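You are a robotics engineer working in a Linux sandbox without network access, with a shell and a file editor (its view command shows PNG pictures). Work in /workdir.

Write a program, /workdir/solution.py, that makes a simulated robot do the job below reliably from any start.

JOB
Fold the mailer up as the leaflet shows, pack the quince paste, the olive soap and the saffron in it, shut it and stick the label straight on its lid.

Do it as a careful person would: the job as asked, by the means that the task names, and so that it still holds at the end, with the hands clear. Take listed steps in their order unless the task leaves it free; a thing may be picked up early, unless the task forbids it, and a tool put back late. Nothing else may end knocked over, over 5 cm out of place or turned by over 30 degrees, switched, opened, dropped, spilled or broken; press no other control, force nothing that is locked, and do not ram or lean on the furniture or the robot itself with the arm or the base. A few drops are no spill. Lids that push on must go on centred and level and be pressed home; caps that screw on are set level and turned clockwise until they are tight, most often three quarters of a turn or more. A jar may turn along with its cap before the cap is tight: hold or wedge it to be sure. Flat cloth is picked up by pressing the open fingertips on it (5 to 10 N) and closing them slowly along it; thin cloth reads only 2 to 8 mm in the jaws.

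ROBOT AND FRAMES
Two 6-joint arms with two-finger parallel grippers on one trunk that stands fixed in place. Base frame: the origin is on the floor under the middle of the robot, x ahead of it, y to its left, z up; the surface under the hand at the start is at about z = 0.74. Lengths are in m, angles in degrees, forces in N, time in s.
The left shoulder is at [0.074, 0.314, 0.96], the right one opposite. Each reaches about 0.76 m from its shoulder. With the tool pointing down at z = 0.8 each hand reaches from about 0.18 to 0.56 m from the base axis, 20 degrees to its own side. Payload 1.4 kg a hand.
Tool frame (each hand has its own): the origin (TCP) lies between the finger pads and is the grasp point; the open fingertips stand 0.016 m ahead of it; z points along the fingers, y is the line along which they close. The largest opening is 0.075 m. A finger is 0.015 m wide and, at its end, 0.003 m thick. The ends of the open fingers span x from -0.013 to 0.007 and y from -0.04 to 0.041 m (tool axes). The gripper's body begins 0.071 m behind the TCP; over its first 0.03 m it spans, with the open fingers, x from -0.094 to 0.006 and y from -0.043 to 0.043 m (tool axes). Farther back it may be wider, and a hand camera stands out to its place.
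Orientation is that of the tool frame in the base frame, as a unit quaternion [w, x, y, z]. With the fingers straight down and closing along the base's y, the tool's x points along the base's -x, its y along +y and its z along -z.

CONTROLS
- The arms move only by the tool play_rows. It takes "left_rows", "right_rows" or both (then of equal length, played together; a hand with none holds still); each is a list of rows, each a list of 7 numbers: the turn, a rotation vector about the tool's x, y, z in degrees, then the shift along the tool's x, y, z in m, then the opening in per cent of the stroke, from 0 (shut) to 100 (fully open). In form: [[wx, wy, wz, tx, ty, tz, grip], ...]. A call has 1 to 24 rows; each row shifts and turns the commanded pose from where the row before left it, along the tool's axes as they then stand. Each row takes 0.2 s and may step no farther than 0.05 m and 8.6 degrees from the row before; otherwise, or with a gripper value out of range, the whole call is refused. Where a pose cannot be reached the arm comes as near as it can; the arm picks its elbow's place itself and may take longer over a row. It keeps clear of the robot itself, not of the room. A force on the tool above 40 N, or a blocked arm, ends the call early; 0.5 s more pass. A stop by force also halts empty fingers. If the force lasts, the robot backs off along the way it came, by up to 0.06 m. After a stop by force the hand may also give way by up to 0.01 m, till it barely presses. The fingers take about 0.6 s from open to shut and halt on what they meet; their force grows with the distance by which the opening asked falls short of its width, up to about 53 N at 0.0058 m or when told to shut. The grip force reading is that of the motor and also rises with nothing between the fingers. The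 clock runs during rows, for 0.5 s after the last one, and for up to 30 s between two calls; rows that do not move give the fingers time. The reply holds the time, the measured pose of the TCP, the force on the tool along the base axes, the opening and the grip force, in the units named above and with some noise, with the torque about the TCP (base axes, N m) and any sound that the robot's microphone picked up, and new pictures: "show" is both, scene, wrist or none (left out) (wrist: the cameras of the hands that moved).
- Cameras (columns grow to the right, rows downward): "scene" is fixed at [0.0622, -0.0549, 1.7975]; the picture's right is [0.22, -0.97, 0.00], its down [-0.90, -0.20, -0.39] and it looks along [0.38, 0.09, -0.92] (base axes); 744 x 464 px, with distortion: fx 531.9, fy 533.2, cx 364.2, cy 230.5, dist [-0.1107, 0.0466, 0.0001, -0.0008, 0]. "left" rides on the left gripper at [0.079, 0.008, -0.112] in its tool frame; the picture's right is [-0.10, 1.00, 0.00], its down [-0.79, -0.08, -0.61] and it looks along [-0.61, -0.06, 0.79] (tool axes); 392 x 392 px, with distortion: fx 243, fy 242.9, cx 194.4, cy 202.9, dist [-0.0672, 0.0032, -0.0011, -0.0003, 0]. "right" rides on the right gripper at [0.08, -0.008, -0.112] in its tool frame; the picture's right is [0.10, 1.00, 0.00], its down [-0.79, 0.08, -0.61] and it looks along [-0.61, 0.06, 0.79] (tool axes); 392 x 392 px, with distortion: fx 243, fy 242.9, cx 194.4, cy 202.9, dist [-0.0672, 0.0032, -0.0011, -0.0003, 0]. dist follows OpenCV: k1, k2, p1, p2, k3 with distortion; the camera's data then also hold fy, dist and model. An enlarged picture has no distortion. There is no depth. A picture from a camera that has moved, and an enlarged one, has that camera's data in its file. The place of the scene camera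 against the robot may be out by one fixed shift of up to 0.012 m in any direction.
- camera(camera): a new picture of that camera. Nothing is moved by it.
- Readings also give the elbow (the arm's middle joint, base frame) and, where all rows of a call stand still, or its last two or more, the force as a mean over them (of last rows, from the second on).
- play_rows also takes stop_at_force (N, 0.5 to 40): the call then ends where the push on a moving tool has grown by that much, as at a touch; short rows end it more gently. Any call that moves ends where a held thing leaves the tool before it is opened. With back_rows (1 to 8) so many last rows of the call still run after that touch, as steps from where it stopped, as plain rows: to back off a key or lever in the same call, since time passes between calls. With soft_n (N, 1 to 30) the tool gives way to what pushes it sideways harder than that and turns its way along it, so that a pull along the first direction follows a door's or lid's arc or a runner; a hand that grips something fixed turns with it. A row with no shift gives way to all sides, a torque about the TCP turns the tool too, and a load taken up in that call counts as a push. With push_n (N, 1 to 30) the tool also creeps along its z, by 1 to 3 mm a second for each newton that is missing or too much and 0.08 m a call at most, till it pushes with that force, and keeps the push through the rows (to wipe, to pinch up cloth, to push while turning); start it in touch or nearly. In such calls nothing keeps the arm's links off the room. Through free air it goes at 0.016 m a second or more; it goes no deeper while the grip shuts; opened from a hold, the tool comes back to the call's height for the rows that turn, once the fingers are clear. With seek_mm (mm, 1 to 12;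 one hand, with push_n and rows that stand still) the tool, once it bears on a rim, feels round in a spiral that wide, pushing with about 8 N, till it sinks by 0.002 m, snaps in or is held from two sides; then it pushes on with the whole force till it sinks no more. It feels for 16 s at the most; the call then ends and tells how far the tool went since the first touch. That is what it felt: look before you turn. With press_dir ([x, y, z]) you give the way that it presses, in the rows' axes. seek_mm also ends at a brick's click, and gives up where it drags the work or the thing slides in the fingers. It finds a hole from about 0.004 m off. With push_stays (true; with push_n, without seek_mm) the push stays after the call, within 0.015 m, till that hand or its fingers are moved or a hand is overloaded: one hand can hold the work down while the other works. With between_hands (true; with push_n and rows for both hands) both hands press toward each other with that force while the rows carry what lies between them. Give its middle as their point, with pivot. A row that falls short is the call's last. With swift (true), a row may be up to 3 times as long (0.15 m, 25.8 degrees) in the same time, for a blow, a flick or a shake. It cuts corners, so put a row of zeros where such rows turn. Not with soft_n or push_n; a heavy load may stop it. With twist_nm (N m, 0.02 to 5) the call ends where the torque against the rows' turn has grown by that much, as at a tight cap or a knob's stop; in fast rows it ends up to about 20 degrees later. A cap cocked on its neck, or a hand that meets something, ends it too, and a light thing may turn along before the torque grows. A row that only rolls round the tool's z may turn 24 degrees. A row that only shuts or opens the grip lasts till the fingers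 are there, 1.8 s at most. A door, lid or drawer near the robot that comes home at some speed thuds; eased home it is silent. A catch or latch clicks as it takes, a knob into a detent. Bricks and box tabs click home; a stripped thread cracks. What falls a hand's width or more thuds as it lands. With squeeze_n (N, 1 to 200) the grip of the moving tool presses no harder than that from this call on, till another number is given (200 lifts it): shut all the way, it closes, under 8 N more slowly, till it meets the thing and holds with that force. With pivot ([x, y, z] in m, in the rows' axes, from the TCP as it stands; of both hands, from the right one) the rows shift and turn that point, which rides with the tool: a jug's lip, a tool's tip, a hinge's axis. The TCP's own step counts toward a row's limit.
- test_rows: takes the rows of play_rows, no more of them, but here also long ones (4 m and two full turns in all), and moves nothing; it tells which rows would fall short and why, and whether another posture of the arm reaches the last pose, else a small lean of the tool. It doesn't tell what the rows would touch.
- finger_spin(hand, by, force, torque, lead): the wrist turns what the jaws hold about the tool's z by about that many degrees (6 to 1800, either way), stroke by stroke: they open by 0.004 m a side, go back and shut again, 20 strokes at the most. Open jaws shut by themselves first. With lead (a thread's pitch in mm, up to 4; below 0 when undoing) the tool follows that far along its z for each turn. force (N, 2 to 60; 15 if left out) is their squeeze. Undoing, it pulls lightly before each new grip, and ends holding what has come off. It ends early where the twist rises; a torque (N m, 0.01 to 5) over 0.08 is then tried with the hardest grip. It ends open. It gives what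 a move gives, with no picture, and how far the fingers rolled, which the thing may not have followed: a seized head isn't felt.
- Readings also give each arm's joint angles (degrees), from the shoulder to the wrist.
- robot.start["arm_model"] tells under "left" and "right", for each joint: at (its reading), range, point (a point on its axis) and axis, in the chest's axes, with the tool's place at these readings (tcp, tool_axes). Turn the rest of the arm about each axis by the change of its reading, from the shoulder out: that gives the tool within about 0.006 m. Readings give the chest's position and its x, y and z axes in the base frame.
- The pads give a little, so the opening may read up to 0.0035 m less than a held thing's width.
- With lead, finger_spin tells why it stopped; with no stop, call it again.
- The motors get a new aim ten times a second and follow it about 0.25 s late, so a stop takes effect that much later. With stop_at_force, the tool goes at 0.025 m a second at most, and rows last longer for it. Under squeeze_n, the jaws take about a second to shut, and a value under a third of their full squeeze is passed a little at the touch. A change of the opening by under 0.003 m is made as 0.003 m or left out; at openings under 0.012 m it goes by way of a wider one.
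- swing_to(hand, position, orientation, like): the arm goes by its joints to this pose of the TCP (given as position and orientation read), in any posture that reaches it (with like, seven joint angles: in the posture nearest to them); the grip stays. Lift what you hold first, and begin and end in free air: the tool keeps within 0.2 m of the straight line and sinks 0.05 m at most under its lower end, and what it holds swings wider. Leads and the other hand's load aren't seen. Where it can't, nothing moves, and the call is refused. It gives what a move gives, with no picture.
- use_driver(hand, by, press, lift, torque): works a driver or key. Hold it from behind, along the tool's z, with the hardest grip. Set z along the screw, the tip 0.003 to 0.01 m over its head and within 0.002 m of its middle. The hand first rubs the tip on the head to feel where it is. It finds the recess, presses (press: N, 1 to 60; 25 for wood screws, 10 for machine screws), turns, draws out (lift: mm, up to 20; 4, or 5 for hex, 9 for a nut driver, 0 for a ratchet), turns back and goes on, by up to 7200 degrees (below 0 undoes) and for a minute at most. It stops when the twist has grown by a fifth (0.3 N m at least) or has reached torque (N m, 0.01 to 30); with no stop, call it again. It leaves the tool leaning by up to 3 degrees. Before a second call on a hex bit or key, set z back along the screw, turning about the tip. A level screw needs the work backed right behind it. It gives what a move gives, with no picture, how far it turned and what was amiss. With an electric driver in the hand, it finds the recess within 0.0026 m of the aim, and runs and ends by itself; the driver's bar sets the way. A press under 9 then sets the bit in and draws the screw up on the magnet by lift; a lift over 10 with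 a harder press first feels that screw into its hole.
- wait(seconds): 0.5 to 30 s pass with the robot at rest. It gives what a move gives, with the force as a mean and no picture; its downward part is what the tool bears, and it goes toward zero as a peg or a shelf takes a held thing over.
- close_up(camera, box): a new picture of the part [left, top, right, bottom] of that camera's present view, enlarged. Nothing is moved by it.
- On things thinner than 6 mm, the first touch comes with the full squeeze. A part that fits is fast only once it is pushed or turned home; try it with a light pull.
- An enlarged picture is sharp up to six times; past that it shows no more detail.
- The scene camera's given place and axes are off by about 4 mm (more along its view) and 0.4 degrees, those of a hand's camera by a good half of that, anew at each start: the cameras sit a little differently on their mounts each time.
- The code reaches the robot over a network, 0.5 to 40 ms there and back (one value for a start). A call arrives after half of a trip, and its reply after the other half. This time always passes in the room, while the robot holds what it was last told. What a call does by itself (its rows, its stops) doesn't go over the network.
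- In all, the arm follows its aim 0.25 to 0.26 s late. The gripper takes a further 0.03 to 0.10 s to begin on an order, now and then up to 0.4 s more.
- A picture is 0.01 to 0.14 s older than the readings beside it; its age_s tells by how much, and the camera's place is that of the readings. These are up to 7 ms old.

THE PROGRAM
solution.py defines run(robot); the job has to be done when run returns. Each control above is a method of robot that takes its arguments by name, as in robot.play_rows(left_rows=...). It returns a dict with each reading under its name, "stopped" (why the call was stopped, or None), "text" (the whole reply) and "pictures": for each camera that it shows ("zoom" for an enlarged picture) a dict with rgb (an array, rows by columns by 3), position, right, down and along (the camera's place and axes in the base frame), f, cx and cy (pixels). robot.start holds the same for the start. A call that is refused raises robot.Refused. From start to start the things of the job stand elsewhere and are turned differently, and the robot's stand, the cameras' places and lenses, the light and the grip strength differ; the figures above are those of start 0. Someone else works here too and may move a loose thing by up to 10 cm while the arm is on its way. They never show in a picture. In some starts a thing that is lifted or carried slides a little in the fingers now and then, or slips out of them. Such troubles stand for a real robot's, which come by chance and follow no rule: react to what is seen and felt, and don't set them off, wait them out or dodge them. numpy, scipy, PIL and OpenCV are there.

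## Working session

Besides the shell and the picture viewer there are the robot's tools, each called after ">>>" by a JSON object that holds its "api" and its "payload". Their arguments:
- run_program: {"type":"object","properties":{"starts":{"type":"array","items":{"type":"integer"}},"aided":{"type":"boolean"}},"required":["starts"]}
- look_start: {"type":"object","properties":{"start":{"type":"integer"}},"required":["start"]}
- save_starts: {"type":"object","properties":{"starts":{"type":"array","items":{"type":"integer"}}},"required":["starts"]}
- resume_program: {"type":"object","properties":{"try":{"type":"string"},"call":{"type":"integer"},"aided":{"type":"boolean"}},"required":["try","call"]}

Start 0 reads:
time_s: 0.0
left_position: [0.2761, 0.5777, 0.9581]
left_orientation: [-0.001, -0.002, 1.0, 0.014]
left_ft_force: [0.1, -0.1, 0.1]
left_ft_torque: [-0.01, -0.02, 0.05]
left_opening: 0.0749
left_grasp_force: 0.2
left_joint angles: [-46.4, 23.1, 0.0, 81.7, 74.1, 91.2, -46.1]
left_elbow: [0.145, 0.3901, 1.2028]
right_position: [0.2886, -0.4186, 0.9848]
right_orientation: [-0.008, 0.003, 1.0, -0.009]
right_ft_force: [0.5, -0.1, 0.6]
right_ft_torque: [-0.02, -0.02, 0.04]
right_opening: 0.0749
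right_grasp_force: 0.0
right_joint angles: [-22.8, 5.9, 0.0, 97.5, 77.1, 91.3, -22.5]
right_elbow: [0.1031, -0.3179, 1.223]
chest position: [0.0001, -0.0002, 0.9599]
chest axes: [[1.0, 0.0, 0.0], [0.0, 1.0, 0.0], [0.0, 0.0, 1.0]]
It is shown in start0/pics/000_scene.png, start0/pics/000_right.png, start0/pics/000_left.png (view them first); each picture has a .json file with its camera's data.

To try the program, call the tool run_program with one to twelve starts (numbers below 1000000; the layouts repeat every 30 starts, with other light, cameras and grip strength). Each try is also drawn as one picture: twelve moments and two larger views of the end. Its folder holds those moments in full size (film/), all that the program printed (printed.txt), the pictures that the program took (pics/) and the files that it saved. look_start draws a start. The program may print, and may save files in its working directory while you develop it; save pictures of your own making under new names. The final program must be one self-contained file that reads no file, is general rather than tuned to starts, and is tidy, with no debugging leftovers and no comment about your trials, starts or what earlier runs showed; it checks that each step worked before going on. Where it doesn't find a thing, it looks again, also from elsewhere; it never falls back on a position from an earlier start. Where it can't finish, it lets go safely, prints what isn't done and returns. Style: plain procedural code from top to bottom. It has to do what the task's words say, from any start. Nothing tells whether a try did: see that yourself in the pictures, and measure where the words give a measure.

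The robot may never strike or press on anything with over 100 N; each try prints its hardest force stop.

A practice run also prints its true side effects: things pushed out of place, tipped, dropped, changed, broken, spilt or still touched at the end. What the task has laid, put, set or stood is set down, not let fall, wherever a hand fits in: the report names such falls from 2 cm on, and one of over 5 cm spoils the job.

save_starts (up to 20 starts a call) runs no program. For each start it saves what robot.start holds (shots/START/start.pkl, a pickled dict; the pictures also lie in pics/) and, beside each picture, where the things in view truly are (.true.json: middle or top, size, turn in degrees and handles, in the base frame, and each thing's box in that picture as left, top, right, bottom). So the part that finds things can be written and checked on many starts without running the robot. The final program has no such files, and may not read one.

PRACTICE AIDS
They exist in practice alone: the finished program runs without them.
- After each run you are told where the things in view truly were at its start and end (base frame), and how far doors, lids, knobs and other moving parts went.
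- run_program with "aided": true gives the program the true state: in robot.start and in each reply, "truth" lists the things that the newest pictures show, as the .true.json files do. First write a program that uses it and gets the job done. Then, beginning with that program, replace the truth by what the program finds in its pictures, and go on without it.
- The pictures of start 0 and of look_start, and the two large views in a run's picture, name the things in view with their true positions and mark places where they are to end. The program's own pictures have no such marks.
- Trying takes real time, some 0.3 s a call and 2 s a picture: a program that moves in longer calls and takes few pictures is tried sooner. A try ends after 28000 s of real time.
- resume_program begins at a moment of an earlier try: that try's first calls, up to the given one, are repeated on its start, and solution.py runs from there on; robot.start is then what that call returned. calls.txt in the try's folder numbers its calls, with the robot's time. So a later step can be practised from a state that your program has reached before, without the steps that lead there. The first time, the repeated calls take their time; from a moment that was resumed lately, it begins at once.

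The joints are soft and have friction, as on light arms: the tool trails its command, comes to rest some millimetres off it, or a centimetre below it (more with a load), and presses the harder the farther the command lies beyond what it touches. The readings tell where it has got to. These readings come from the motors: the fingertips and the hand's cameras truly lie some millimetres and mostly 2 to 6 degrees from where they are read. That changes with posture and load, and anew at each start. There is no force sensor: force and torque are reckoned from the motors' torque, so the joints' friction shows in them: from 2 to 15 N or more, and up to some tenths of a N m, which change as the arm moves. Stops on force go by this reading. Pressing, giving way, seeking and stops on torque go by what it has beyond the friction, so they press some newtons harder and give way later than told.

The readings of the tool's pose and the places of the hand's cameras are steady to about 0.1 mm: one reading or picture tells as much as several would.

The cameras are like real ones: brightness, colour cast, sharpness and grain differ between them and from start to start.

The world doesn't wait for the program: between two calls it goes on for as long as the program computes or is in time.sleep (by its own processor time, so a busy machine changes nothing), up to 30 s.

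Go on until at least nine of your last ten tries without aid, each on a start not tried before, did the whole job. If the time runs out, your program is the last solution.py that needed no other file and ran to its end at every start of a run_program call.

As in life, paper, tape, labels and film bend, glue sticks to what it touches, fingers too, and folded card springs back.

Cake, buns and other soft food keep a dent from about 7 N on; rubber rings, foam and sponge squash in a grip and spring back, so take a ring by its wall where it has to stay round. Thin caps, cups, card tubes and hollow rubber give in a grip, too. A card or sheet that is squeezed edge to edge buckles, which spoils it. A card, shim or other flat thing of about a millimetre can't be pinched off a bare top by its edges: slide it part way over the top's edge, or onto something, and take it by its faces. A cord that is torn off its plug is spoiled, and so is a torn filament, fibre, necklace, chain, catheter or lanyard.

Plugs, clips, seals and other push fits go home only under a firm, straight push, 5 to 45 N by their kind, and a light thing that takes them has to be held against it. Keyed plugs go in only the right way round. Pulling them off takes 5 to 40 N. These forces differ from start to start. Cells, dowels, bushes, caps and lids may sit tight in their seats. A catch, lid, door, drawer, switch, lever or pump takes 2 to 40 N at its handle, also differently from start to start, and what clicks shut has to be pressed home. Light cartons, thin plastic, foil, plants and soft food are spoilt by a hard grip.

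```bash
cd /workdir; ls -laR . | head -50; cat start0/pics/*.json; nproc; free -g; python3 -c "import cv2, scipy, numpy; print(cv2.__version__, scipy.__version__, numpy.__version__)"; pip list 2>/dev/null
```

```text
.:
total 16
drwxr-xr-x  4 agent agent 4096 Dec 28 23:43 .
drwxr-xr-x 22 root  root  4096 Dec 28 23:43 ..
drwxr-xr-x  2 agent agent 4096 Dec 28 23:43 pics
drwxr-xr-x  3 agent agent 4096 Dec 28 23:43 start0

./pics:
total 8
drwxr-xr-x 2 agent agent 4096 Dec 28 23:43 .
drwxr-xr-x 4 agent agent 4096 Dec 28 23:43 ..

./start0:
total 12
drwxr-xr-x 3 agent agent 4096 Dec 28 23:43 .
drwxr-xr-x 4 agent agent 4096 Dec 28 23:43 ..
drwxr-xr-x 2 agent agent 4096 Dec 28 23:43 pics

./start0/pics:
total 876
drwxr-xr-x 2 agent agent   4096 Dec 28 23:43 .
drwxr-xr-x 3 agent agent   4096 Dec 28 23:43 ..
-rw-r--r-- 1 agent agent    275 Jan  1  1970 000_left.json
-rw-r--r-- 1 agent agent 199198 Jan  1  1970 000_left.png
-rw-r--r-- 1 agent agent    278 Jan  1  1970 000_right.json
-rw-r--r-- 1 agent agent 194358 Jan  1  1970 000_right.png
-rw-r--r-- 1 agent agent    276 Jan  1  1970 000_scene.json
-rw-r--r-- 1 agent agent 477171 Jan  1  1970 000_scene.png
{"position": [0.1961, 0.5811, 1.07], "right": [0.0924, 0.9953, 0.028], "down": [0.789, -0.0903, 0.6079], "along": [0.6075, -0.0341, -0.7935], "f": 243.0, "cx": 194.4, "cy": 202.9, "fy": 242.9, "dist": [-0.0672, 0.0032, -0.0011, -0.0003, 0], "model": "radial", "age_s": 0.034}{"position": [0.2101, -0.4232, 1.0987], "right": [-0.092, 0.9956, -0.0153], "down": [0.7972, 0.0828, 0.598], "along": [0.5967, 0.0428, -0.8014], "f": 243.0, "cx": 194.4, "cy": 202.9, "fy": 242.9, "dist": [-0.0672, 0.0032, -0.0011, -0.0003, 0], "model": "radial", "age_s": 0.051}{"position": [0.0622, -0.0549, 1.7975], "right": [0.2225, -0.9749, 0.0], "down": [-0.8977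, -0.2049, -0.39], "along": [0.3803, 0.0868, -0.9208], "f": 531.9, "cx": 364.2, "cy": 230.5, "fy": 533.2, "dist": [-0.1107, 0.0466, 0.0001, -0.0008, 0], "model": "radial", "age_s": 0.101}2
               total        used        free      shared  buff/cache   available
Mem:               3           0           3           0           0           3
Swap:              0           0           0
4.12.0 1.16.1 2.3.5
```

View /workdir/start0/pics/000_scene.png

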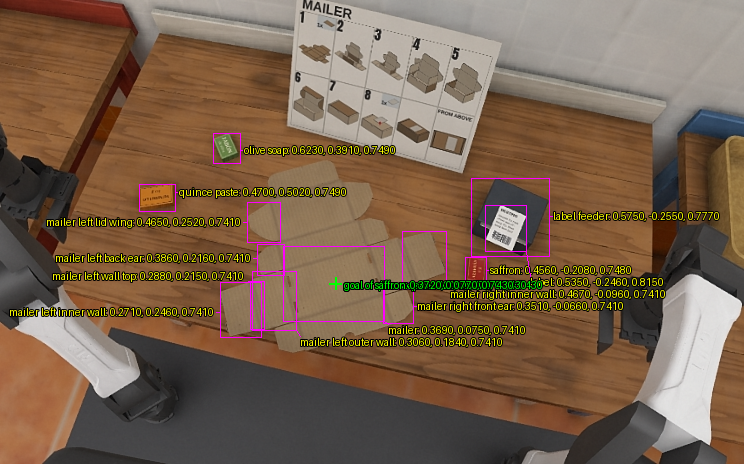

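View /workdir/start0/pics/000_right.png

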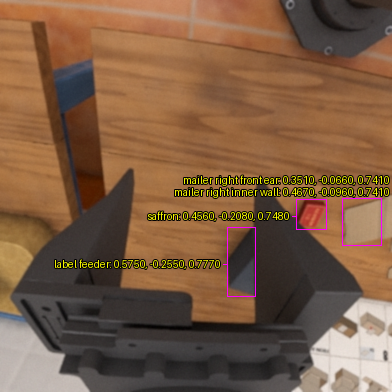

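View /workdir/start0/pics/000_left.png

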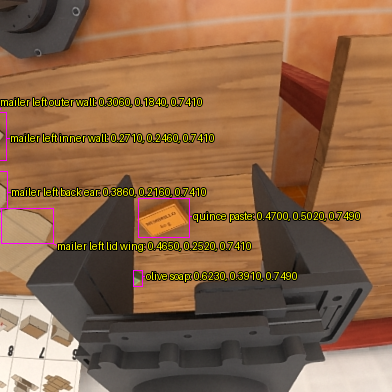

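>>> {"api": "save_starts", "payload": {"starts": [0,1,2,3,4,5,6,7,8,9,10,11,12,13,14,15,16,17,18,19]}}

```text
shots/0: start.pkl, pics/000_scene.true.json, pics/000_right.true.json, pics/000_left.true.json
shots/1: start.pkl, pics/000_scene.true.json, pics/000_right.true.json, pics/000_left.true.json
shots/2: start.pkl, pics/000_scene.true.json, pics/000_right.true.json, pics/000_left.true.json
shots/3: start.pkl, pics/000_scene.true.json, pics/000_right.true.json, pics/000_left.true.json
shots/4: start.pkl, pics/000_scene.true.json, pics/000_right.true.json, pics/000_left.true.json
shots/5: start.pkl, pics/000_scene.true.json, pics/000_right.true.json, pics/000_left.true.json
shots/6: start.pkl, pics/000_scene.true.json, pics/000_right.true.json, pics/000_left.true.json
shots/7: start.pkl, pics/000_scene.true.json, pics/000_right.true.json, pics/000_left.true.json
shots/8: start.pkl, pics/000_scene.true.json, pics/000_right.true.json, pics/000_left.true.json
shots/9: start.pkl, pics/000_scene.true.json, pics/000_right.true.json, pics/000_left.true.json
shots/10: start.pkl, pics/000_scene.true.json, pics/000_right.true.json, pics/000_left.true.json
shots/11: start.pkl, pics/000_scene.true.json, pics/000_right.true.json, pics/000_left.true.json
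shots/12: start.pkl, pics/000_scene.true.json, pics/000_right.true.json, pics/000_left.true.json
shots/13: start.pkl, pics/000_scene.true.json, pics/000_right.true.json, pics/000_left.true.json
shots/14: start.pkl, pics/000_scene.true.json, pics/000_right.true.json, pics/000_left.true.json
shots/15: start.pkl, pics/000_scene.true.json, pics/000_right.true.json, pics/000_left.true.json
shots/16: start.pkl, pics/000_scene.true.json, pics/000_right.true.json, pics/000_left.true.json
shots/17: start.pkl, pics/000_scene.true.json, pics/000_right.true.json, pics/000_left.true.json
shots/18: start.pkl, pics/000_scene.true.json, pics/000_right.true.json, pics/000_left.true.json
shots/19: start.pkl, pics/000_scene.true.json, pics/000_right.true.json, pics/000_left.true.json
```

>>> {"api": "save_starts", "payload": {"starts": [20,21,22,23,24,25,26,27,28,29]}}

```text
shots/20: start.pkl, pics/000_scene.true.json, pics/000_right.true.json, pics/000_left.true.json
shots/21: start.pkl, pics/000_scene.true.json, pics/000_right.true.json, pics/000_left.true.json
shots/22: start.pkl, pics/000_scene.true.json, pics/000_right.true.json, pics/000_left.true.json
shots/23: start.pkl, pics/000_scene.true.json, pics/000_right.true.json, pics/000_left.true.json
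shots/24: start.pkl, pics/000_scene.true.json, pics/000_right.true.json, pics/000_left.true.json
shots/25: start.pkl, pics/000_scene.true.json, pics/000_right.true.json, pics/000_left.true.json
shots/26: start.pkl, pics/000_scene.true.json, pics/000_right.true.json, pics/000_left.true.json
shots/27: start.pkl, pics/000_scene.true.json, pics/000_right.true.json, pics/000_left.true.json
shots/28: start.pkl, pics/000_scene.true.json, pics/000_right.true.json, pics/000_left.true.json
shots/29: start.pkl, pics/000_scene.true.json, pics/000_right.true.json, pics/000_left.true.json
```

```bash
cd /workdir; ls shots/0 shots/0/pics; cat shots/0/pics/000_scene.true.json; echo; python3 -c "
import pickle
s=pickle.load(open('shots/0/start.pkl','rb'))
for k,v in s.items():
    if k=='pictures':
        for c,p in v.items(): print(c,{a:(b.shape if a=='rgb' else b) for a,b in p.items()})
    else: print(k,repr(v))
"
```

```text
shots/0:
pics
start.pkl

shots/0/pics:
000_left.json
000_left.png
000_left.true.json
000_right.json
000_right.png
000_right.true.json
000_scene.json
000_scene.png
000_scene.true.json
{"time_s": 0.0, "things": [{"name": "mailer", "centre": [0.369, 0.075, 0.741], "size": [0.186, 0.108, 0.003], "yaw": -60.0, "tilt": 0, "foot_top_z": [0.74, 0.743], "box": [283, 246, 384, 321]}, {"name": "quince paste", "centre": [0.47, 0.502, 0.749], "size": [0.075, 0.048, 0.018], "yaw": 112.0, "tilt": 0, "foot_top_z": [0.74, 0.758], "box": [139, 184, 175, 211]}, {"name": "mailer inside", "top": [0.372, 0.077, 0.743], "size": [0.142, 0.081], "yaw": -60.0}, {"name": "olive soap", "centre": [0.623, 0.391, 0.749], "size": [0.06, 0.04, 0.018], "yaw": -141.0, "tilt": 0, "foot_top_z": [0.74, 0.758], "box": [213, 133, 240, 163]}, {"name": "saffron", "centre": [0.456, -0.208, 0.748], "size":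 [0.052, 0.036, 0.017], "yaw": 3.0, "tilt": 0, "foot_top_z": [0.74, 0.757], "box": [465, 257, 486, 285]}, {"name": "label", "centre": [0.535, -0.246, 0.815], "size": [0.056, 0.084, 0.0], "yaw": -104.0, "tilt": 0, "foot_top_z": [0.814, 0.816], "box": [485, 205, 526, 251]}, {"name": "mailer left inner wall", "centre": [0.271, 0.246, 0.741], "handles": [[0.259, 0.267, 0.741]], "moves": "turns", "axis": [0.87, 0.5, 0.0], "pivot": [0.287, 0.218, 0.741], "now": 0.0, "shut_open": [90.0, 0.0], "box": [220, 282, 261, 337]}, {"name": "label feeder", "centre": [0.575, -0.255, 0.777], "size": [0.12, 0.118, 0.075], "yaw": -104.0, "tilt": 0, "foot_top_z": [0.74, 0.815], "box": [471, 178, 549, 256]}, {"name": "mailer left wall top", "centre": [0.288, 0.215, 0.741], "moves": "turns", "axis": [0.87, 0.5, 0.0], "pivot": [0.29, 0.212, 0.741], "now": 0.0, "shut_open": [90.0, 0.0], "box": [250, 281, 264, 329]}, {"name": "mailer left lid wing", "centre": [0.465, 0.252, 0.741], "handles": [[0.462, 0.278, 0.741]], "moves": "turns", "axis": [0.87, 0.5, 0.0], "pivot": [0.475, 0.23, 0.741], "now": 0.0, "shut_open": [90.0, 0.0], "box": [247, 202, 280, 242]}, {"name": "mailer left back ear", "centre": [0.386, 0.216, 0.741], "handles": [[0.374, 0.23, 0.741]], "moves": "turns", "axis": [0.87, 0.5, 0.0], "pivot": [0.4, 0.196, 0.741], "now": 0.0, "shut_open": [90.0, 0.0], "box": [257, 244, 284, 275]}, {"name": "mailer right front ear", "centre": [0.351, -0.066, 0.741], "handles": [[0.364, -0.08, 0.741]], "moves": "turns", "axis": [-0.87, -0.5, 0.0], "pivot": [0.338, -0.047, 0.741], "now": -0.0, "shut_open": [90.0, 0.0], "box": [383, 289, 413, 323]}, {"name": "mailer left outer wall", "centre": [0.306, 0.184, 0.741], "moves": "turns", "axis": [0.87, 0.5, 0.0], "pivot": [0.322, 0.156, 0.741], "now": -0.0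, "shut_open": [90.0, 0.0], "box": [252, 271, 296, 330]}, {"name": "mailer right inner wall", "centre": [0.467, -0.096, 0.741], "handles": [[0.479, -0.117, 0.741]], "moves": "turns", "axis": [-0.87, -0.5, 0.0], "pivot": [0.451, -0.069, 0.741], "now": 0.0, "shut_open": [90.0, 0.0], "box": [402, 231, 446, 282]}]}
stopped None
text 'time_s: 0.0\nleft_position: [0.2761, 0.5777, 0.9581]\nleft_orientation: [-0.001, -0.002, 1.0, 0.014]\nleft_ft_force: [0.1, -0.1, 0.1]\nleft_ft_torque: [-0.01, -0.02, 0.05]\nleft_opening: 0.0749\nleft_grasp_force: 0.2\nleft_joint angles: [-46.4, 23.1, 0.0, 81.7, 74.1, 91.2, -46.1]\nleft_elbow: [0.145, 0.3901, 1.2028]\nright_position: [0.2886, -0.4186, 0.9848]\nright_orientation: [-0.008, 0.003, 1.0, -0.009]\nright_ft_force: [0.5, -0.1, 0.6]\nright_ft_torque: [-0.02, -0.02, 0.04]\nright_opening: 0.0749\nright_grasp_force: 0.0\nright_joint angles: [-22.8, 5.9, 0.0, 97.5, 77.1, 91.3, -22.5]\nright_elbow: [0.1031, -0.3179, 1.223]\nchest position: [0.0001, -0.0002, 0.9599]\nchest axes: [[1.0, 0.0, 0.0], [0.0, 1.0, 0.0], [0.0, 0.0, 1.0]]'
time_s 0.0
left_position [0.2761, 0.5777, 0.9581]
left_orientation [-0.001, -0.002, 1.0, 0.014]
left_ft_force [0.1, -0.1, 0.1]
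left_ft_torque [-0.01, -0.02, 0.05]
left_opening 0.0749
left_grasp_force 0.2
left_joint angles [-46.4, 23.1, 0.0, 81.7, 74.1, 91.2, -46.1]
left_elbow [0.145, 0.3901, 1.2028]
right_position [0.2886, -0.4186, 0.9848]
right_orientation [-0.008, 0.003, 1.0, -0.009]
right_ft_force [0.5, -0.1, 0.6]
right_ft_torque [-0.02, -0.02, 0.04]
right_opening 0.0749
right_grasp_force 0.0
right_joint angles [-22.8, 5.9, 0.0, 97.5, 77.1, 91.3, -22.5]
right_elbow [0.1031, -0.3179, 1.223]
chest position [0.0001, -0.0002, 0.9599]
chest axes [[1.0, 0.0, 0.0], [0.0, 1.0, 0.0], [0.0, 0.0, 1.0]]
scene {'position': array([ 0.0622, -0.0549,  1.7975]), 'right': array([ 0.2225, -0.9749,  0.    ]), 'down': array([-0.8977, -0.2049, -0.39  ]), 'along': array([ 0.3803,  0.0868, -0.9208]), 'f': 531.9, 'cx': 364.2, 'cy': 230.5, 'fy': 533.2, 'dist': array([-1.107e-01,  4.660e-02,  1.000e-04, -8.000e-04,  0.000e+00]), 'model': 'radial', 'age_s': 0.101, 'rgb': (464, 744, 3)}
right {'position': array([ 0.2101, -0.4232,  1.0987]), 'right': array([-0.092 ,  0.9956, -0.0153]), 'down': array([0.7972, 0.0828, 0.598 ]), 'along': array([ 0.5967,  0.0428, -0.8014]), 'f': 243.0, 'cx': 194.4, 'cy': 202.9, 'fy': 242.9, 'dist': array([-0.0672,  0.0032, -0.0011, -0.0003,  0.    ]), 'model': 'radial', 'age_s': 0.051, 'rgb': (392, 392, 3)}
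left {'position': array([0.1961, 0.5811, 1.07  ]), 'right': array([0.0924, 0.9953, 0.028 ]), 'down': array([ 0.789 , -0.0903,  0.6079]), 'along': array([ 0.6075, -0.0341, -0.7935]), 'f': 243.0, 'cx': 194.4, 'cy': 202.9, 'fy': 242.9, 'dist': array([-0.0672,  0.0032, -0.0011, -0.0003,  0.    ]), 'model': 'radial', 'age_s': 0.034, 'rgb': (392, 392, 3)}
arm_model {'left': {'at': [-46.38, 23.14, 0.0, 81.65, 74.13, 91.19, -46.11], 'range': [[-148.0, 173.0], [-88.0, 118.0], [0.0, 0.0], [2.0, 175.0], [-88.0, 88.0], [2.0, 178.0], [-118.0, 118.0]], 'point': [[0.06, 0.3, -0.0409], [0.0738, 0.3145, 0.0], [0.0738, 0.3145, 0.0], [0.1454, 0.3896, 0.2428], [0.3194, 0.5722, 0.2382], [0.3476, 0.6018, 0.165], [0.3202, 0.5742, 0.1289]], 'axis': [[0.0, 0.0, -1.0], [-0.7239, 0.6899, 0.0], [0.0, 0.0, 0.0], [-0.7239, 0.6899, 0.0], [-0.7239, 0.6899, 0.0], [0.6897, 0.7238, 0.0188], [0.0021, -0.0279, 0.9996]], 'slides': [False, False, False, False, False, False, False], 'tcp': [0.276, 0.5776, -0.0019], 'tool_axes': [[-1.0, -0.005, 0.0019], [-0.0049, 0.9996, 0.0279], [-0.0021, 0.0279, -0.9996]]}, 'right': {'at': [-22.85, 5.86, 0.0, 97.52, 77.07, 91.25, -22.52], 'range': [[-148.0, 173.0], [-88.0, 118.0], [0.0, 0.0], [2.0, 175.0], [-88.0, 88.0], [2.0, 178.0], [-118.0, 118.0]], 'point': [[0.06, -0.3, -0.0409], [0.0784, -0.3077, 0.0], [0.0784, -0.3077, 0.0], [0.1033, -0.3182, 0.2626], [0.3357, -0.4161, 0.2643], [0.3716, -0.4313, 0.19], [0.3346, -0.4165, 0.155]], 'axis': [[0.0, 0.0, 1.0], [0.3883, 0.9215, 0.0], [0.0, 0.0, 0.0], [0.3883, 0.9215, 0.0], [0.3883, 0.9215, 0.0], [-0.9215, 0.3883, 0.0078], [-0.0156, -0.0171, -0.9997]], 'slides': [False, False, False, False, False, False, False], 'tcp': [0.2886, -0.4185, 0.0248], 'tool_axes': [[-0.9999, 0.0058, 0.0156], [0.0055, 0.9998, -0.0172], [-0.0156, -0.0171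, -0.9997]]}}
```

```bash
cd /workdir; python3 -c "
from PIL import Image
ims=[Image.open(f'shots/{i}/pics/000_scene.png') for i in range(30)]
for k in range(3):
    W=Image.new('RGB',(744*3,464*4))
    for j,im in enumerate(ims[k*12:k*12+12]): W.paste(im,((j%3)*744,(j//3)*464))
    W.save(f'/tmp/sheet{k}.png')
ims[0].crop((200,0,560,360)).resize((1440,1440),Image.BICUBIC).save('/tmp/z.png')
"
python3 -c "
import json
for i in range(30):
    t=json.load(open(f'/workdir/shots/{i}/pics/000_scene.true.json'))['things']
    print(i, [(x['name'],x.get('centre',x.get('top')),x['size'],x['yaw']) for x in t if 'size' in x and x['name']!='mailer inside'])
"
```

```text
0 [('mailer', [0.369, 0.075, 0.741], [0.186, 0.108, 0.003], -60.0), ('quince paste', [0.47, 0.502, 0.749], [0.075, 0.048, 0.018], 112.0), ('olive soap', [0.623, 0.391, 0.749], [0.06, 0.04, 0.018], -141.0), ('saffron', [0.456, -0.208, 0.748], [0.052, 0.036, 0.017], 3.0), ('label', [0.535, -0.246, 0.815], [0.056, 0.084, 0.0], -104.0), ('label feeder', [0.575, -0.255, 0.777], [0.12, 0.118, 0.075], -104.0)]
1 [('mailer', [0.395, 0.126, 0.741], [0.186, 0.108, 0.003], -77.0), ('quince paste', [0.307, 0.435, 0.749], [0.075, 0.048, 0.018], 76.0), ('olive soap', [0.461, 0.445, 0.749], [0.06, 0.04, 0.018], 165.0), ('saffron', [0.417, -0.29, 0.748], [0.052, 0.036, 0.017], 39.0), ('label', [0.525, -0.192, 0.815], [0.056, 0.084, 0.0], -91.0)]
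2 [('mailer', [0.399, 0.12, 0.741], [0.186, 0.108, 0.003], -80.0), ('quince paste', [0.583, 0.336, 0.749], [0.075, 0.048, 0.018], 77.0), ('olive soap', [0.395, 0.443, 0.749], [0.06, 0.04, 0.018], 170.0), ('saffron', [0.289, -0.078, 0.748], [0.052, 0.036, 0.017], 166.0), ('label', [0.568, -0.28, 0.815], [0.056, 0.084, 0.0], -63.0)]
3 [('mailer', [0.426, 0.11, 0.741], [0.186, 0.108, 0.003], -88.0), ('quince paste', [0.649, 0.284, 0.749], [0.075, 0.048, 0.018], 179.0), ('olive soap', [0.444, 0.503, 0.749], [0.06, 0.04, 0.018], 53.0), ('saffron', [0.397, -0.258, 0.748], [0.052, 0.036, 0.017], 33.0), ('label', [0.534, -0.229, 0.815], [0.056, 0.084, 0.0], -91.0)]
4 [('mailer', [0.353, 0.155, 0.741], [0.186, 0.108, 0.003], -87.0), ('quince paste', [0.457, 0.592, 0.749], [0.075, 0.048, 0.018], 134.0), ('olive soap', [0.686, 0.49, 0.749], [0.06, 0.04, 0.018], -177.0), ('saffron', [0.422, -0.214, 0.748], [0.052, 0.036, 0.017], -7.0), ('label', [0.507, -0.228, 0.815], [0.056, 0.084, 0.0], -84.0)]
5 [('mailer', [0.45, 0.131, 0.741], [0.186, 0.108, 0.003], -75.0), ('quince paste', [0.45, 0.397, 0.749], [0.075, 0.048, 0.018], -35.0), ('olive soap', [0.307, 0.335, 0.749], [0.06, 0.04, 0.018], 73.0), ('saffron', [0.47, -0.226, 0.748], [0.052, 0.036, 0.017], 127.0), ('label', [0.622, -0.203, 0.815], [0.056, 0.084, 0.0], -125.0)]
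6 [('mailer', [0.375, 0.099, 0.741], [0.186, 0.108, 0.003], -94.0), ('quince paste', [0.376, 0.475, 0.749], [0.075, 0.048, 0.018], 48.0), ('olive soap', [0.537, 0.481, 0.749], [0.06, 0.04, 0.018], 96.0), ('saffron', [0.35, -0.19, 0.748], [0.052, 0.036, 0.017], 175.0), ('label', [0.565, -0.252, 0.815], [0.056, 0.084, 0.0], -50.0)]
7 [('mailer', [0.353, 0.085, 0.741], [0.186, 0.108, 0.003], -142.0), ('quince paste', [0.298, 0.398, 0.749], [0.075, 0.048, 0.018], 37.0), ('olive soap', [0.278, 0.495, 0.749], [0.06, 0.04, 0.018], 162.0), ('saffron', [0.318, -0.183, 0.748], [0.052, 0.036, 0.017], 162.0), ('label', [0.498, -0.23, 0.815], [0.056, 0.084, 0.0], -95.0)]
8 [('mailer', [0.426, 0.04, 0.741], [0.186, 0.108, 0.003], -146.0), ('quince paste', [0.486, 0.388, 0.749], [0.075, 0.048, 0.018], -111.0), ('olive soap', [0.394, 0.235, 0.749], [0.06, 0.04, 0.018], -50.0), ('saffron', [0.458, -0.374, 0.748], [0.052, 0.036, 0.017], 71.0), ('label', [0.528, -0.358, 0.815], [0.056, 0.084, 0.0], -87.0)]
9 [('mailer', [0.316, 0.094, 0.741], [0.186, 0.108, 0.003], -98.0), ('quince paste', [0.295, 0.392, 0.749], [0.075, 0.048, 0.018], 115.0), ('olive soap', [0.528, 0.373, 0.749], [0.06, 0.04, 0.018], -94.0), ('saffron', [0.366, -0.194, 0.748], [0.052, 0.036, 0.017], 154.0), ('label', [0.496, -0.203, 0.815], [0.056, 0.084, 0.0], -109.0)]
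10 [('mailer', [0.517, 0.128, 0.741], [0.186, 0.108, 0.003], 13.0), ('quince paste', [0.433, 0.536, 0.749], [0.075, 0.048, 0.018], 103.0), ('olive soap', [0.586, 0.528, 0.749], [0.06, 0.04, 0.018], -175.0), ('saffron', [0.407, -0.254, 0.748], [0.052, 0.036, 0.017], -112.0), ('label', [0.505, -0.18, 0.815], [0.056, 0.084, 0.0], -90.0)]
11 [('mailer', [0.425, 0.13, 0.741], [0.186, 0.108, 0.003], 136.0), ('quince paste', [0.517, 0.443, 0.749], [0.075, 0.048, 0.018], 110.0), ('olive soap', [0.339, 0.369, 0.749], [0.06, 0.04, 0.018], -62.0), ('saffron', [0.426, -0.283, 0.748], [0.052, 0.036, 0.017], 112.0), ('label', [0.59, -0.222, 0.815], [0.056, 0.084, 0.0], -112.0)]
12 [('mailer', [0.473, 0.106, 0.741], [0.186, 0.108, 0.003], -109.0), ('quince paste', [0.401, 0.334, 0.749], [0.075, 0.048, 0.018], 9.0), ('olive soap', [0.694, 0.336, 0.749], [0.06, 0.04, 0.018], 132.0), ('saffron', [0.429, -0.282, 0.748], [0.052, 0.036, 0.017], -123.0), ('label', [0.624, -0.209, 0.815], [0.056, 0.084, 0.0], -103.0)]
13 [('mailer', [0.45, 0.16, 0.741], [0.186, 0.108, 0.003], -136.0), ('quince paste', [0.417, 0.514, 0.749], [0.075, 0.048, 0.018], -128.0), ('olive soap', [0.412, 0.386, 0.749], [0.06, 0.04, 0.018], 118.0), ('saffron', [0.285, -0.298, 0.748], [0.052, 0.036, 0.017], -97.0), ('label', [0.572, -0.291, 0.815], [0.056, 0.084, 0.0], -78.0)]
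14 [('mailer', [0.509, 0.035, 0.741], [0.186, 0.108, 0.003], -157.0), ('quince paste', [0.426, 0.251, 0.749], [0.075, 0.048, 0.018], -124.0), ('olive soap', [0.579, 0.296, 0.749], [0.06, 0.04, 0.018], -40.0), ('saffron', [0.334, -0.195, 0.748], [0.052, 0.036, 0.017], 109.0), ('label', [0.419, -0.346, 0.815], [0.056, 0.084, 0.0], -72.0), ('label feeder', [0.458, -0.333, 0.777], [0.12, 0.118, 0.075], -72.0)]
15 [('mailer', [0.408, -0.028, 0.741], [0.186, 0.108, 0.003], -9.0), ('quince paste', [0.325, 0.422, 0.749], [0.075, 0.048, 0.018], 145.0), ('olive soap', [0.264, 0.285, 0.749], [0.06, 0.04, 0.018], -21.0), ('saffron', [0.272, -0.2, 0.748], [0.052, 0.036, 0.017], -16.0), ('label', [0.398, -0.232, 0.815], [0.056, 0.084, 0.0], -119.0)]
16 [('mailer', [0.424, 0.078, 0.741], [0.186, 0.108, 0.003], -98.0), ('quince paste', [0.352, 0.529, 0.749], [0.075, 0.048, 0.018], -54.0), ('olive soap', [0.505, 0.405, 0.749], [0.06, 0.04, 0.018], -149.0), ('saffron', [0.607, -0.169, 0.748], [0.052, 0.036, 0.017], -33.0), ('label', [0.413, -0.236, 0.815], [0.056, 0.084, 0.0], -74.0), ('label feeder', [0.452, -0.224, 0.777], [0.12, 0.118, 0.075], -74.0)]
17 [('mailer', [0.448, 0.041, 0.741], [0.186, 0.108, 0.003], -90.0), ('quince paste', [0.472, 0.465, 0.749], [0.075, 0.048, 0.018], 80.0), ('olive soap', [0.565, 0.322, 0.749], [0.06, 0.04, 0.018], -5.0), ('saffron', [0.635, -0.158, 0.748], [0.052, 0.036, 0.017], 13.0), ('label', [0.539, -0.303, 0.815], [0.056, 0.084, 0.0], -65.0)]
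18 [('mailer', [0.389, 0.11, 0.741], [0.186, 0.108, 0.003], -113.0), ('quince paste', [0.389, 0.381, 0.749], [0.075, 0.048, 0.018], 5.0), ('olive soap', [0.585, 0.374, 0.749], [0.06, 0.04, 0.018], -111.0), ('saffron', [0.277, -0.175, 0.748], [0.052, 0.036, 0.017], -94.0), ('label', [0.488, -0.302, 0.815], [0.056, 0.084, 0.0], -61.0)]
19 [('mailer', [0.445, 0.057, 0.741], [0.186, 0.108, 0.003], -102.0), ('quince paste', [0.455, 0.404, 0.749], [0.075, 0.048, 0.018], -130.0), ('olive soap', [0.69, 0.205, 0.749], [0.06, 0.04, 0.018], -26.0), ('saffron', [0.705, -0.121, 0.748], [0.052, 0.036, 0.017], 51.0), ('label', [0.513, -0.293, 0.815], [0.056, 0.084, 0.0], -74.0)]
20 [('mailer', [0.425, 0.083, 0.741], [0.186, 0.108, 0.003], -74.0), ('quince paste', [0.514, 0.508, 0.749], [0.075, 0.048, 0.018], 19.0), ('olive soap', [0.65, 0.37, 0.749], [0.06, 0.04, 0.018], 179.0), ('saffron', [0.448, -0.226, 0.748], [0.052, 0.036, 0.017], 137.0), ('label', [0.552, -0.162, 0.815], [0.056, 0.084, 0.0], -125.0)]
21 [('mailer', [0.407, 0.077, 0.741], [0.186, 0.108, 0.003], -107.0), ('quince paste', [0.584, 0.261, 0.749], [0.075, 0.048, 0.018], -57.0), ('olive soap', [0.437, 0.372, 0.749], [0.06, 0.04, 0.018], -78.0), ('saffron', [0.356, -0.282, 0.748], [0.052, 0.036, 0.017], 75.0), ('label', [0.602, -0.193, 0.815], [0.056, 0.084, 0.0], -57.0)]
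22 [('mailer', [0.474, 0.163, 0.741], [0.186, 0.108, 0.003], 141.0), ('quince paste', [0.41, 0.432, 0.749], [0.075, 0.048, 0.018], 112.0), ('olive soap', [0.524, 0.504, 0.749], [0.06, 0.04, 0.018], 166.0), ('saffron', [0.47, -0.162, 0.748], [0.052, 0.036, 0.017], -166.0), ('label', [0.617, -0.183, 0.815], [0.056, 0.084, 0.0], -106.0)]
23 [('mailer', [0.469, 0.084, 0.741], [0.186, 0.108, 0.003], 78.0), ('quince paste', [0.363, 0.496, 0.749], [0.075, 0.048, 0.018], -158.0), ('olive soap', [0.329, 0.377, 0.749], [0.06, 0.04, 0.018], -135.0), ('saffron', [0.3, -0.177, 0.748], [0.052, 0.036, 0.017], -117.0), ('label', [0.508, -0.225, 0.815], [0.056, 0.084, 0.0], -81.0)]
24 [('mailer', [0.418, 0.114, 0.741], [0.186, 0.108, 0.003], -126.0), ('quince paste', [0.33, 0.292, 0.749], [0.075, 0.048, 0.018], -84.0), ('olive soap', [0.476, 0.401, 0.749], [0.06, 0.04, 0.018], 9.0), ('saffron', [0.333, -0.279, 0.748], [0.052, 0.036, 0.017], 58.0), ('label', [0.508, -0.248, 0.815], [0.056, 0.084, 0.0], -110.0)]
25 [('mailer', [0.35, 0.046, 0.741], [0.186, 0.108, 0.003], -58.0), ('quince paste', [0.22, 0.32, 0.749], [0.075, 0.048, 0.018], -96.0), ('olive soap', [0.446, 0.321, 0.749], [0.06, 0.04, 0.018], 20.0), ('saffron', [0.386, -0.241, 0.748], [0.052, 0.036, 0.017], 13.0), ('label', [0.53, -0.228, 0.815], [0.056, 0.084, 0.0], -73.0)]
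26 [('mailer', [0.463, -0.032, 0.741], [0.186, 0.108, 0.003], -94.0), ('quince paste', [0.429, 0.3, 0.749], [0.075, 0.048, 0.018], -39.0), ('olive soap', [0.677, 0.241, 0.749], [0.06, 0.04, 0.018], -159.0), ('saffron', [0.582, -0.213, 0.748], [0.052, 0.036, 0.017], -109.0), ('label', [0.571, -0.328, 0.815], [0.056, 0.084, 0.0], -115.0)]
27 [('mailer', [0.366, 0.163, 0.741], [0.186, 0.108, 0.003], 3.0), ('quince paste', [0.342, 0.497, 0.749], [0.075, 0.048, 0.018], 130.0), ('olive soap', [0.504, 0.484, 0.749], [0.06, 0.04, 0.018], -92.0), ('saffron', [0.259, -0.004, 0.748], [0.052, 0.036, 0.017], -96.0), ('label', [0.476, -0.173, 0.815], [0.056, 0.084, 0.0], -111.0), ('label feeder', [0.514, -0.188, 0.777], [0.12, 0.118, 0.075], -111.0)]
28 [('mailer', [0.433, 0.012, 0.741], [0.186, 0.108, 0.003], -95.0), ('quince paste', [0.449, 0.293, 0.749], [0.075, 0.048, 0.018], 173.0), ('olive soap', [0.544, 0.355, 0.749], [0.06, 0.04, 0.018], -106.0), ('saffron', [0.357, -0.366, 0.748], [0.052, 0.036, 0.017], -146.0), ('label', [0.524, -0.251, 0.815], [0.056, 0.084, 0.0], -105.0)]
29 [('mailer', [0.313, 0.126, 0.741], [0.186, 0.108, 0.003], -91.0), ('quince paste', [0.497, 0.338, 0.749], [0.075, 0.048, 0.018], 84.0), ('olive soap', [0.363, 0.438, 0.749], [0.06, 0.04, 0.018], 100.0), ('saffron', [0.359, -0.165, 0.748], [0.052, 0.036, 0.017], 60.0), ('label', [0.568, -0.162, 0.815], [0.056, 0.084, 0.0], -91.0)]
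```

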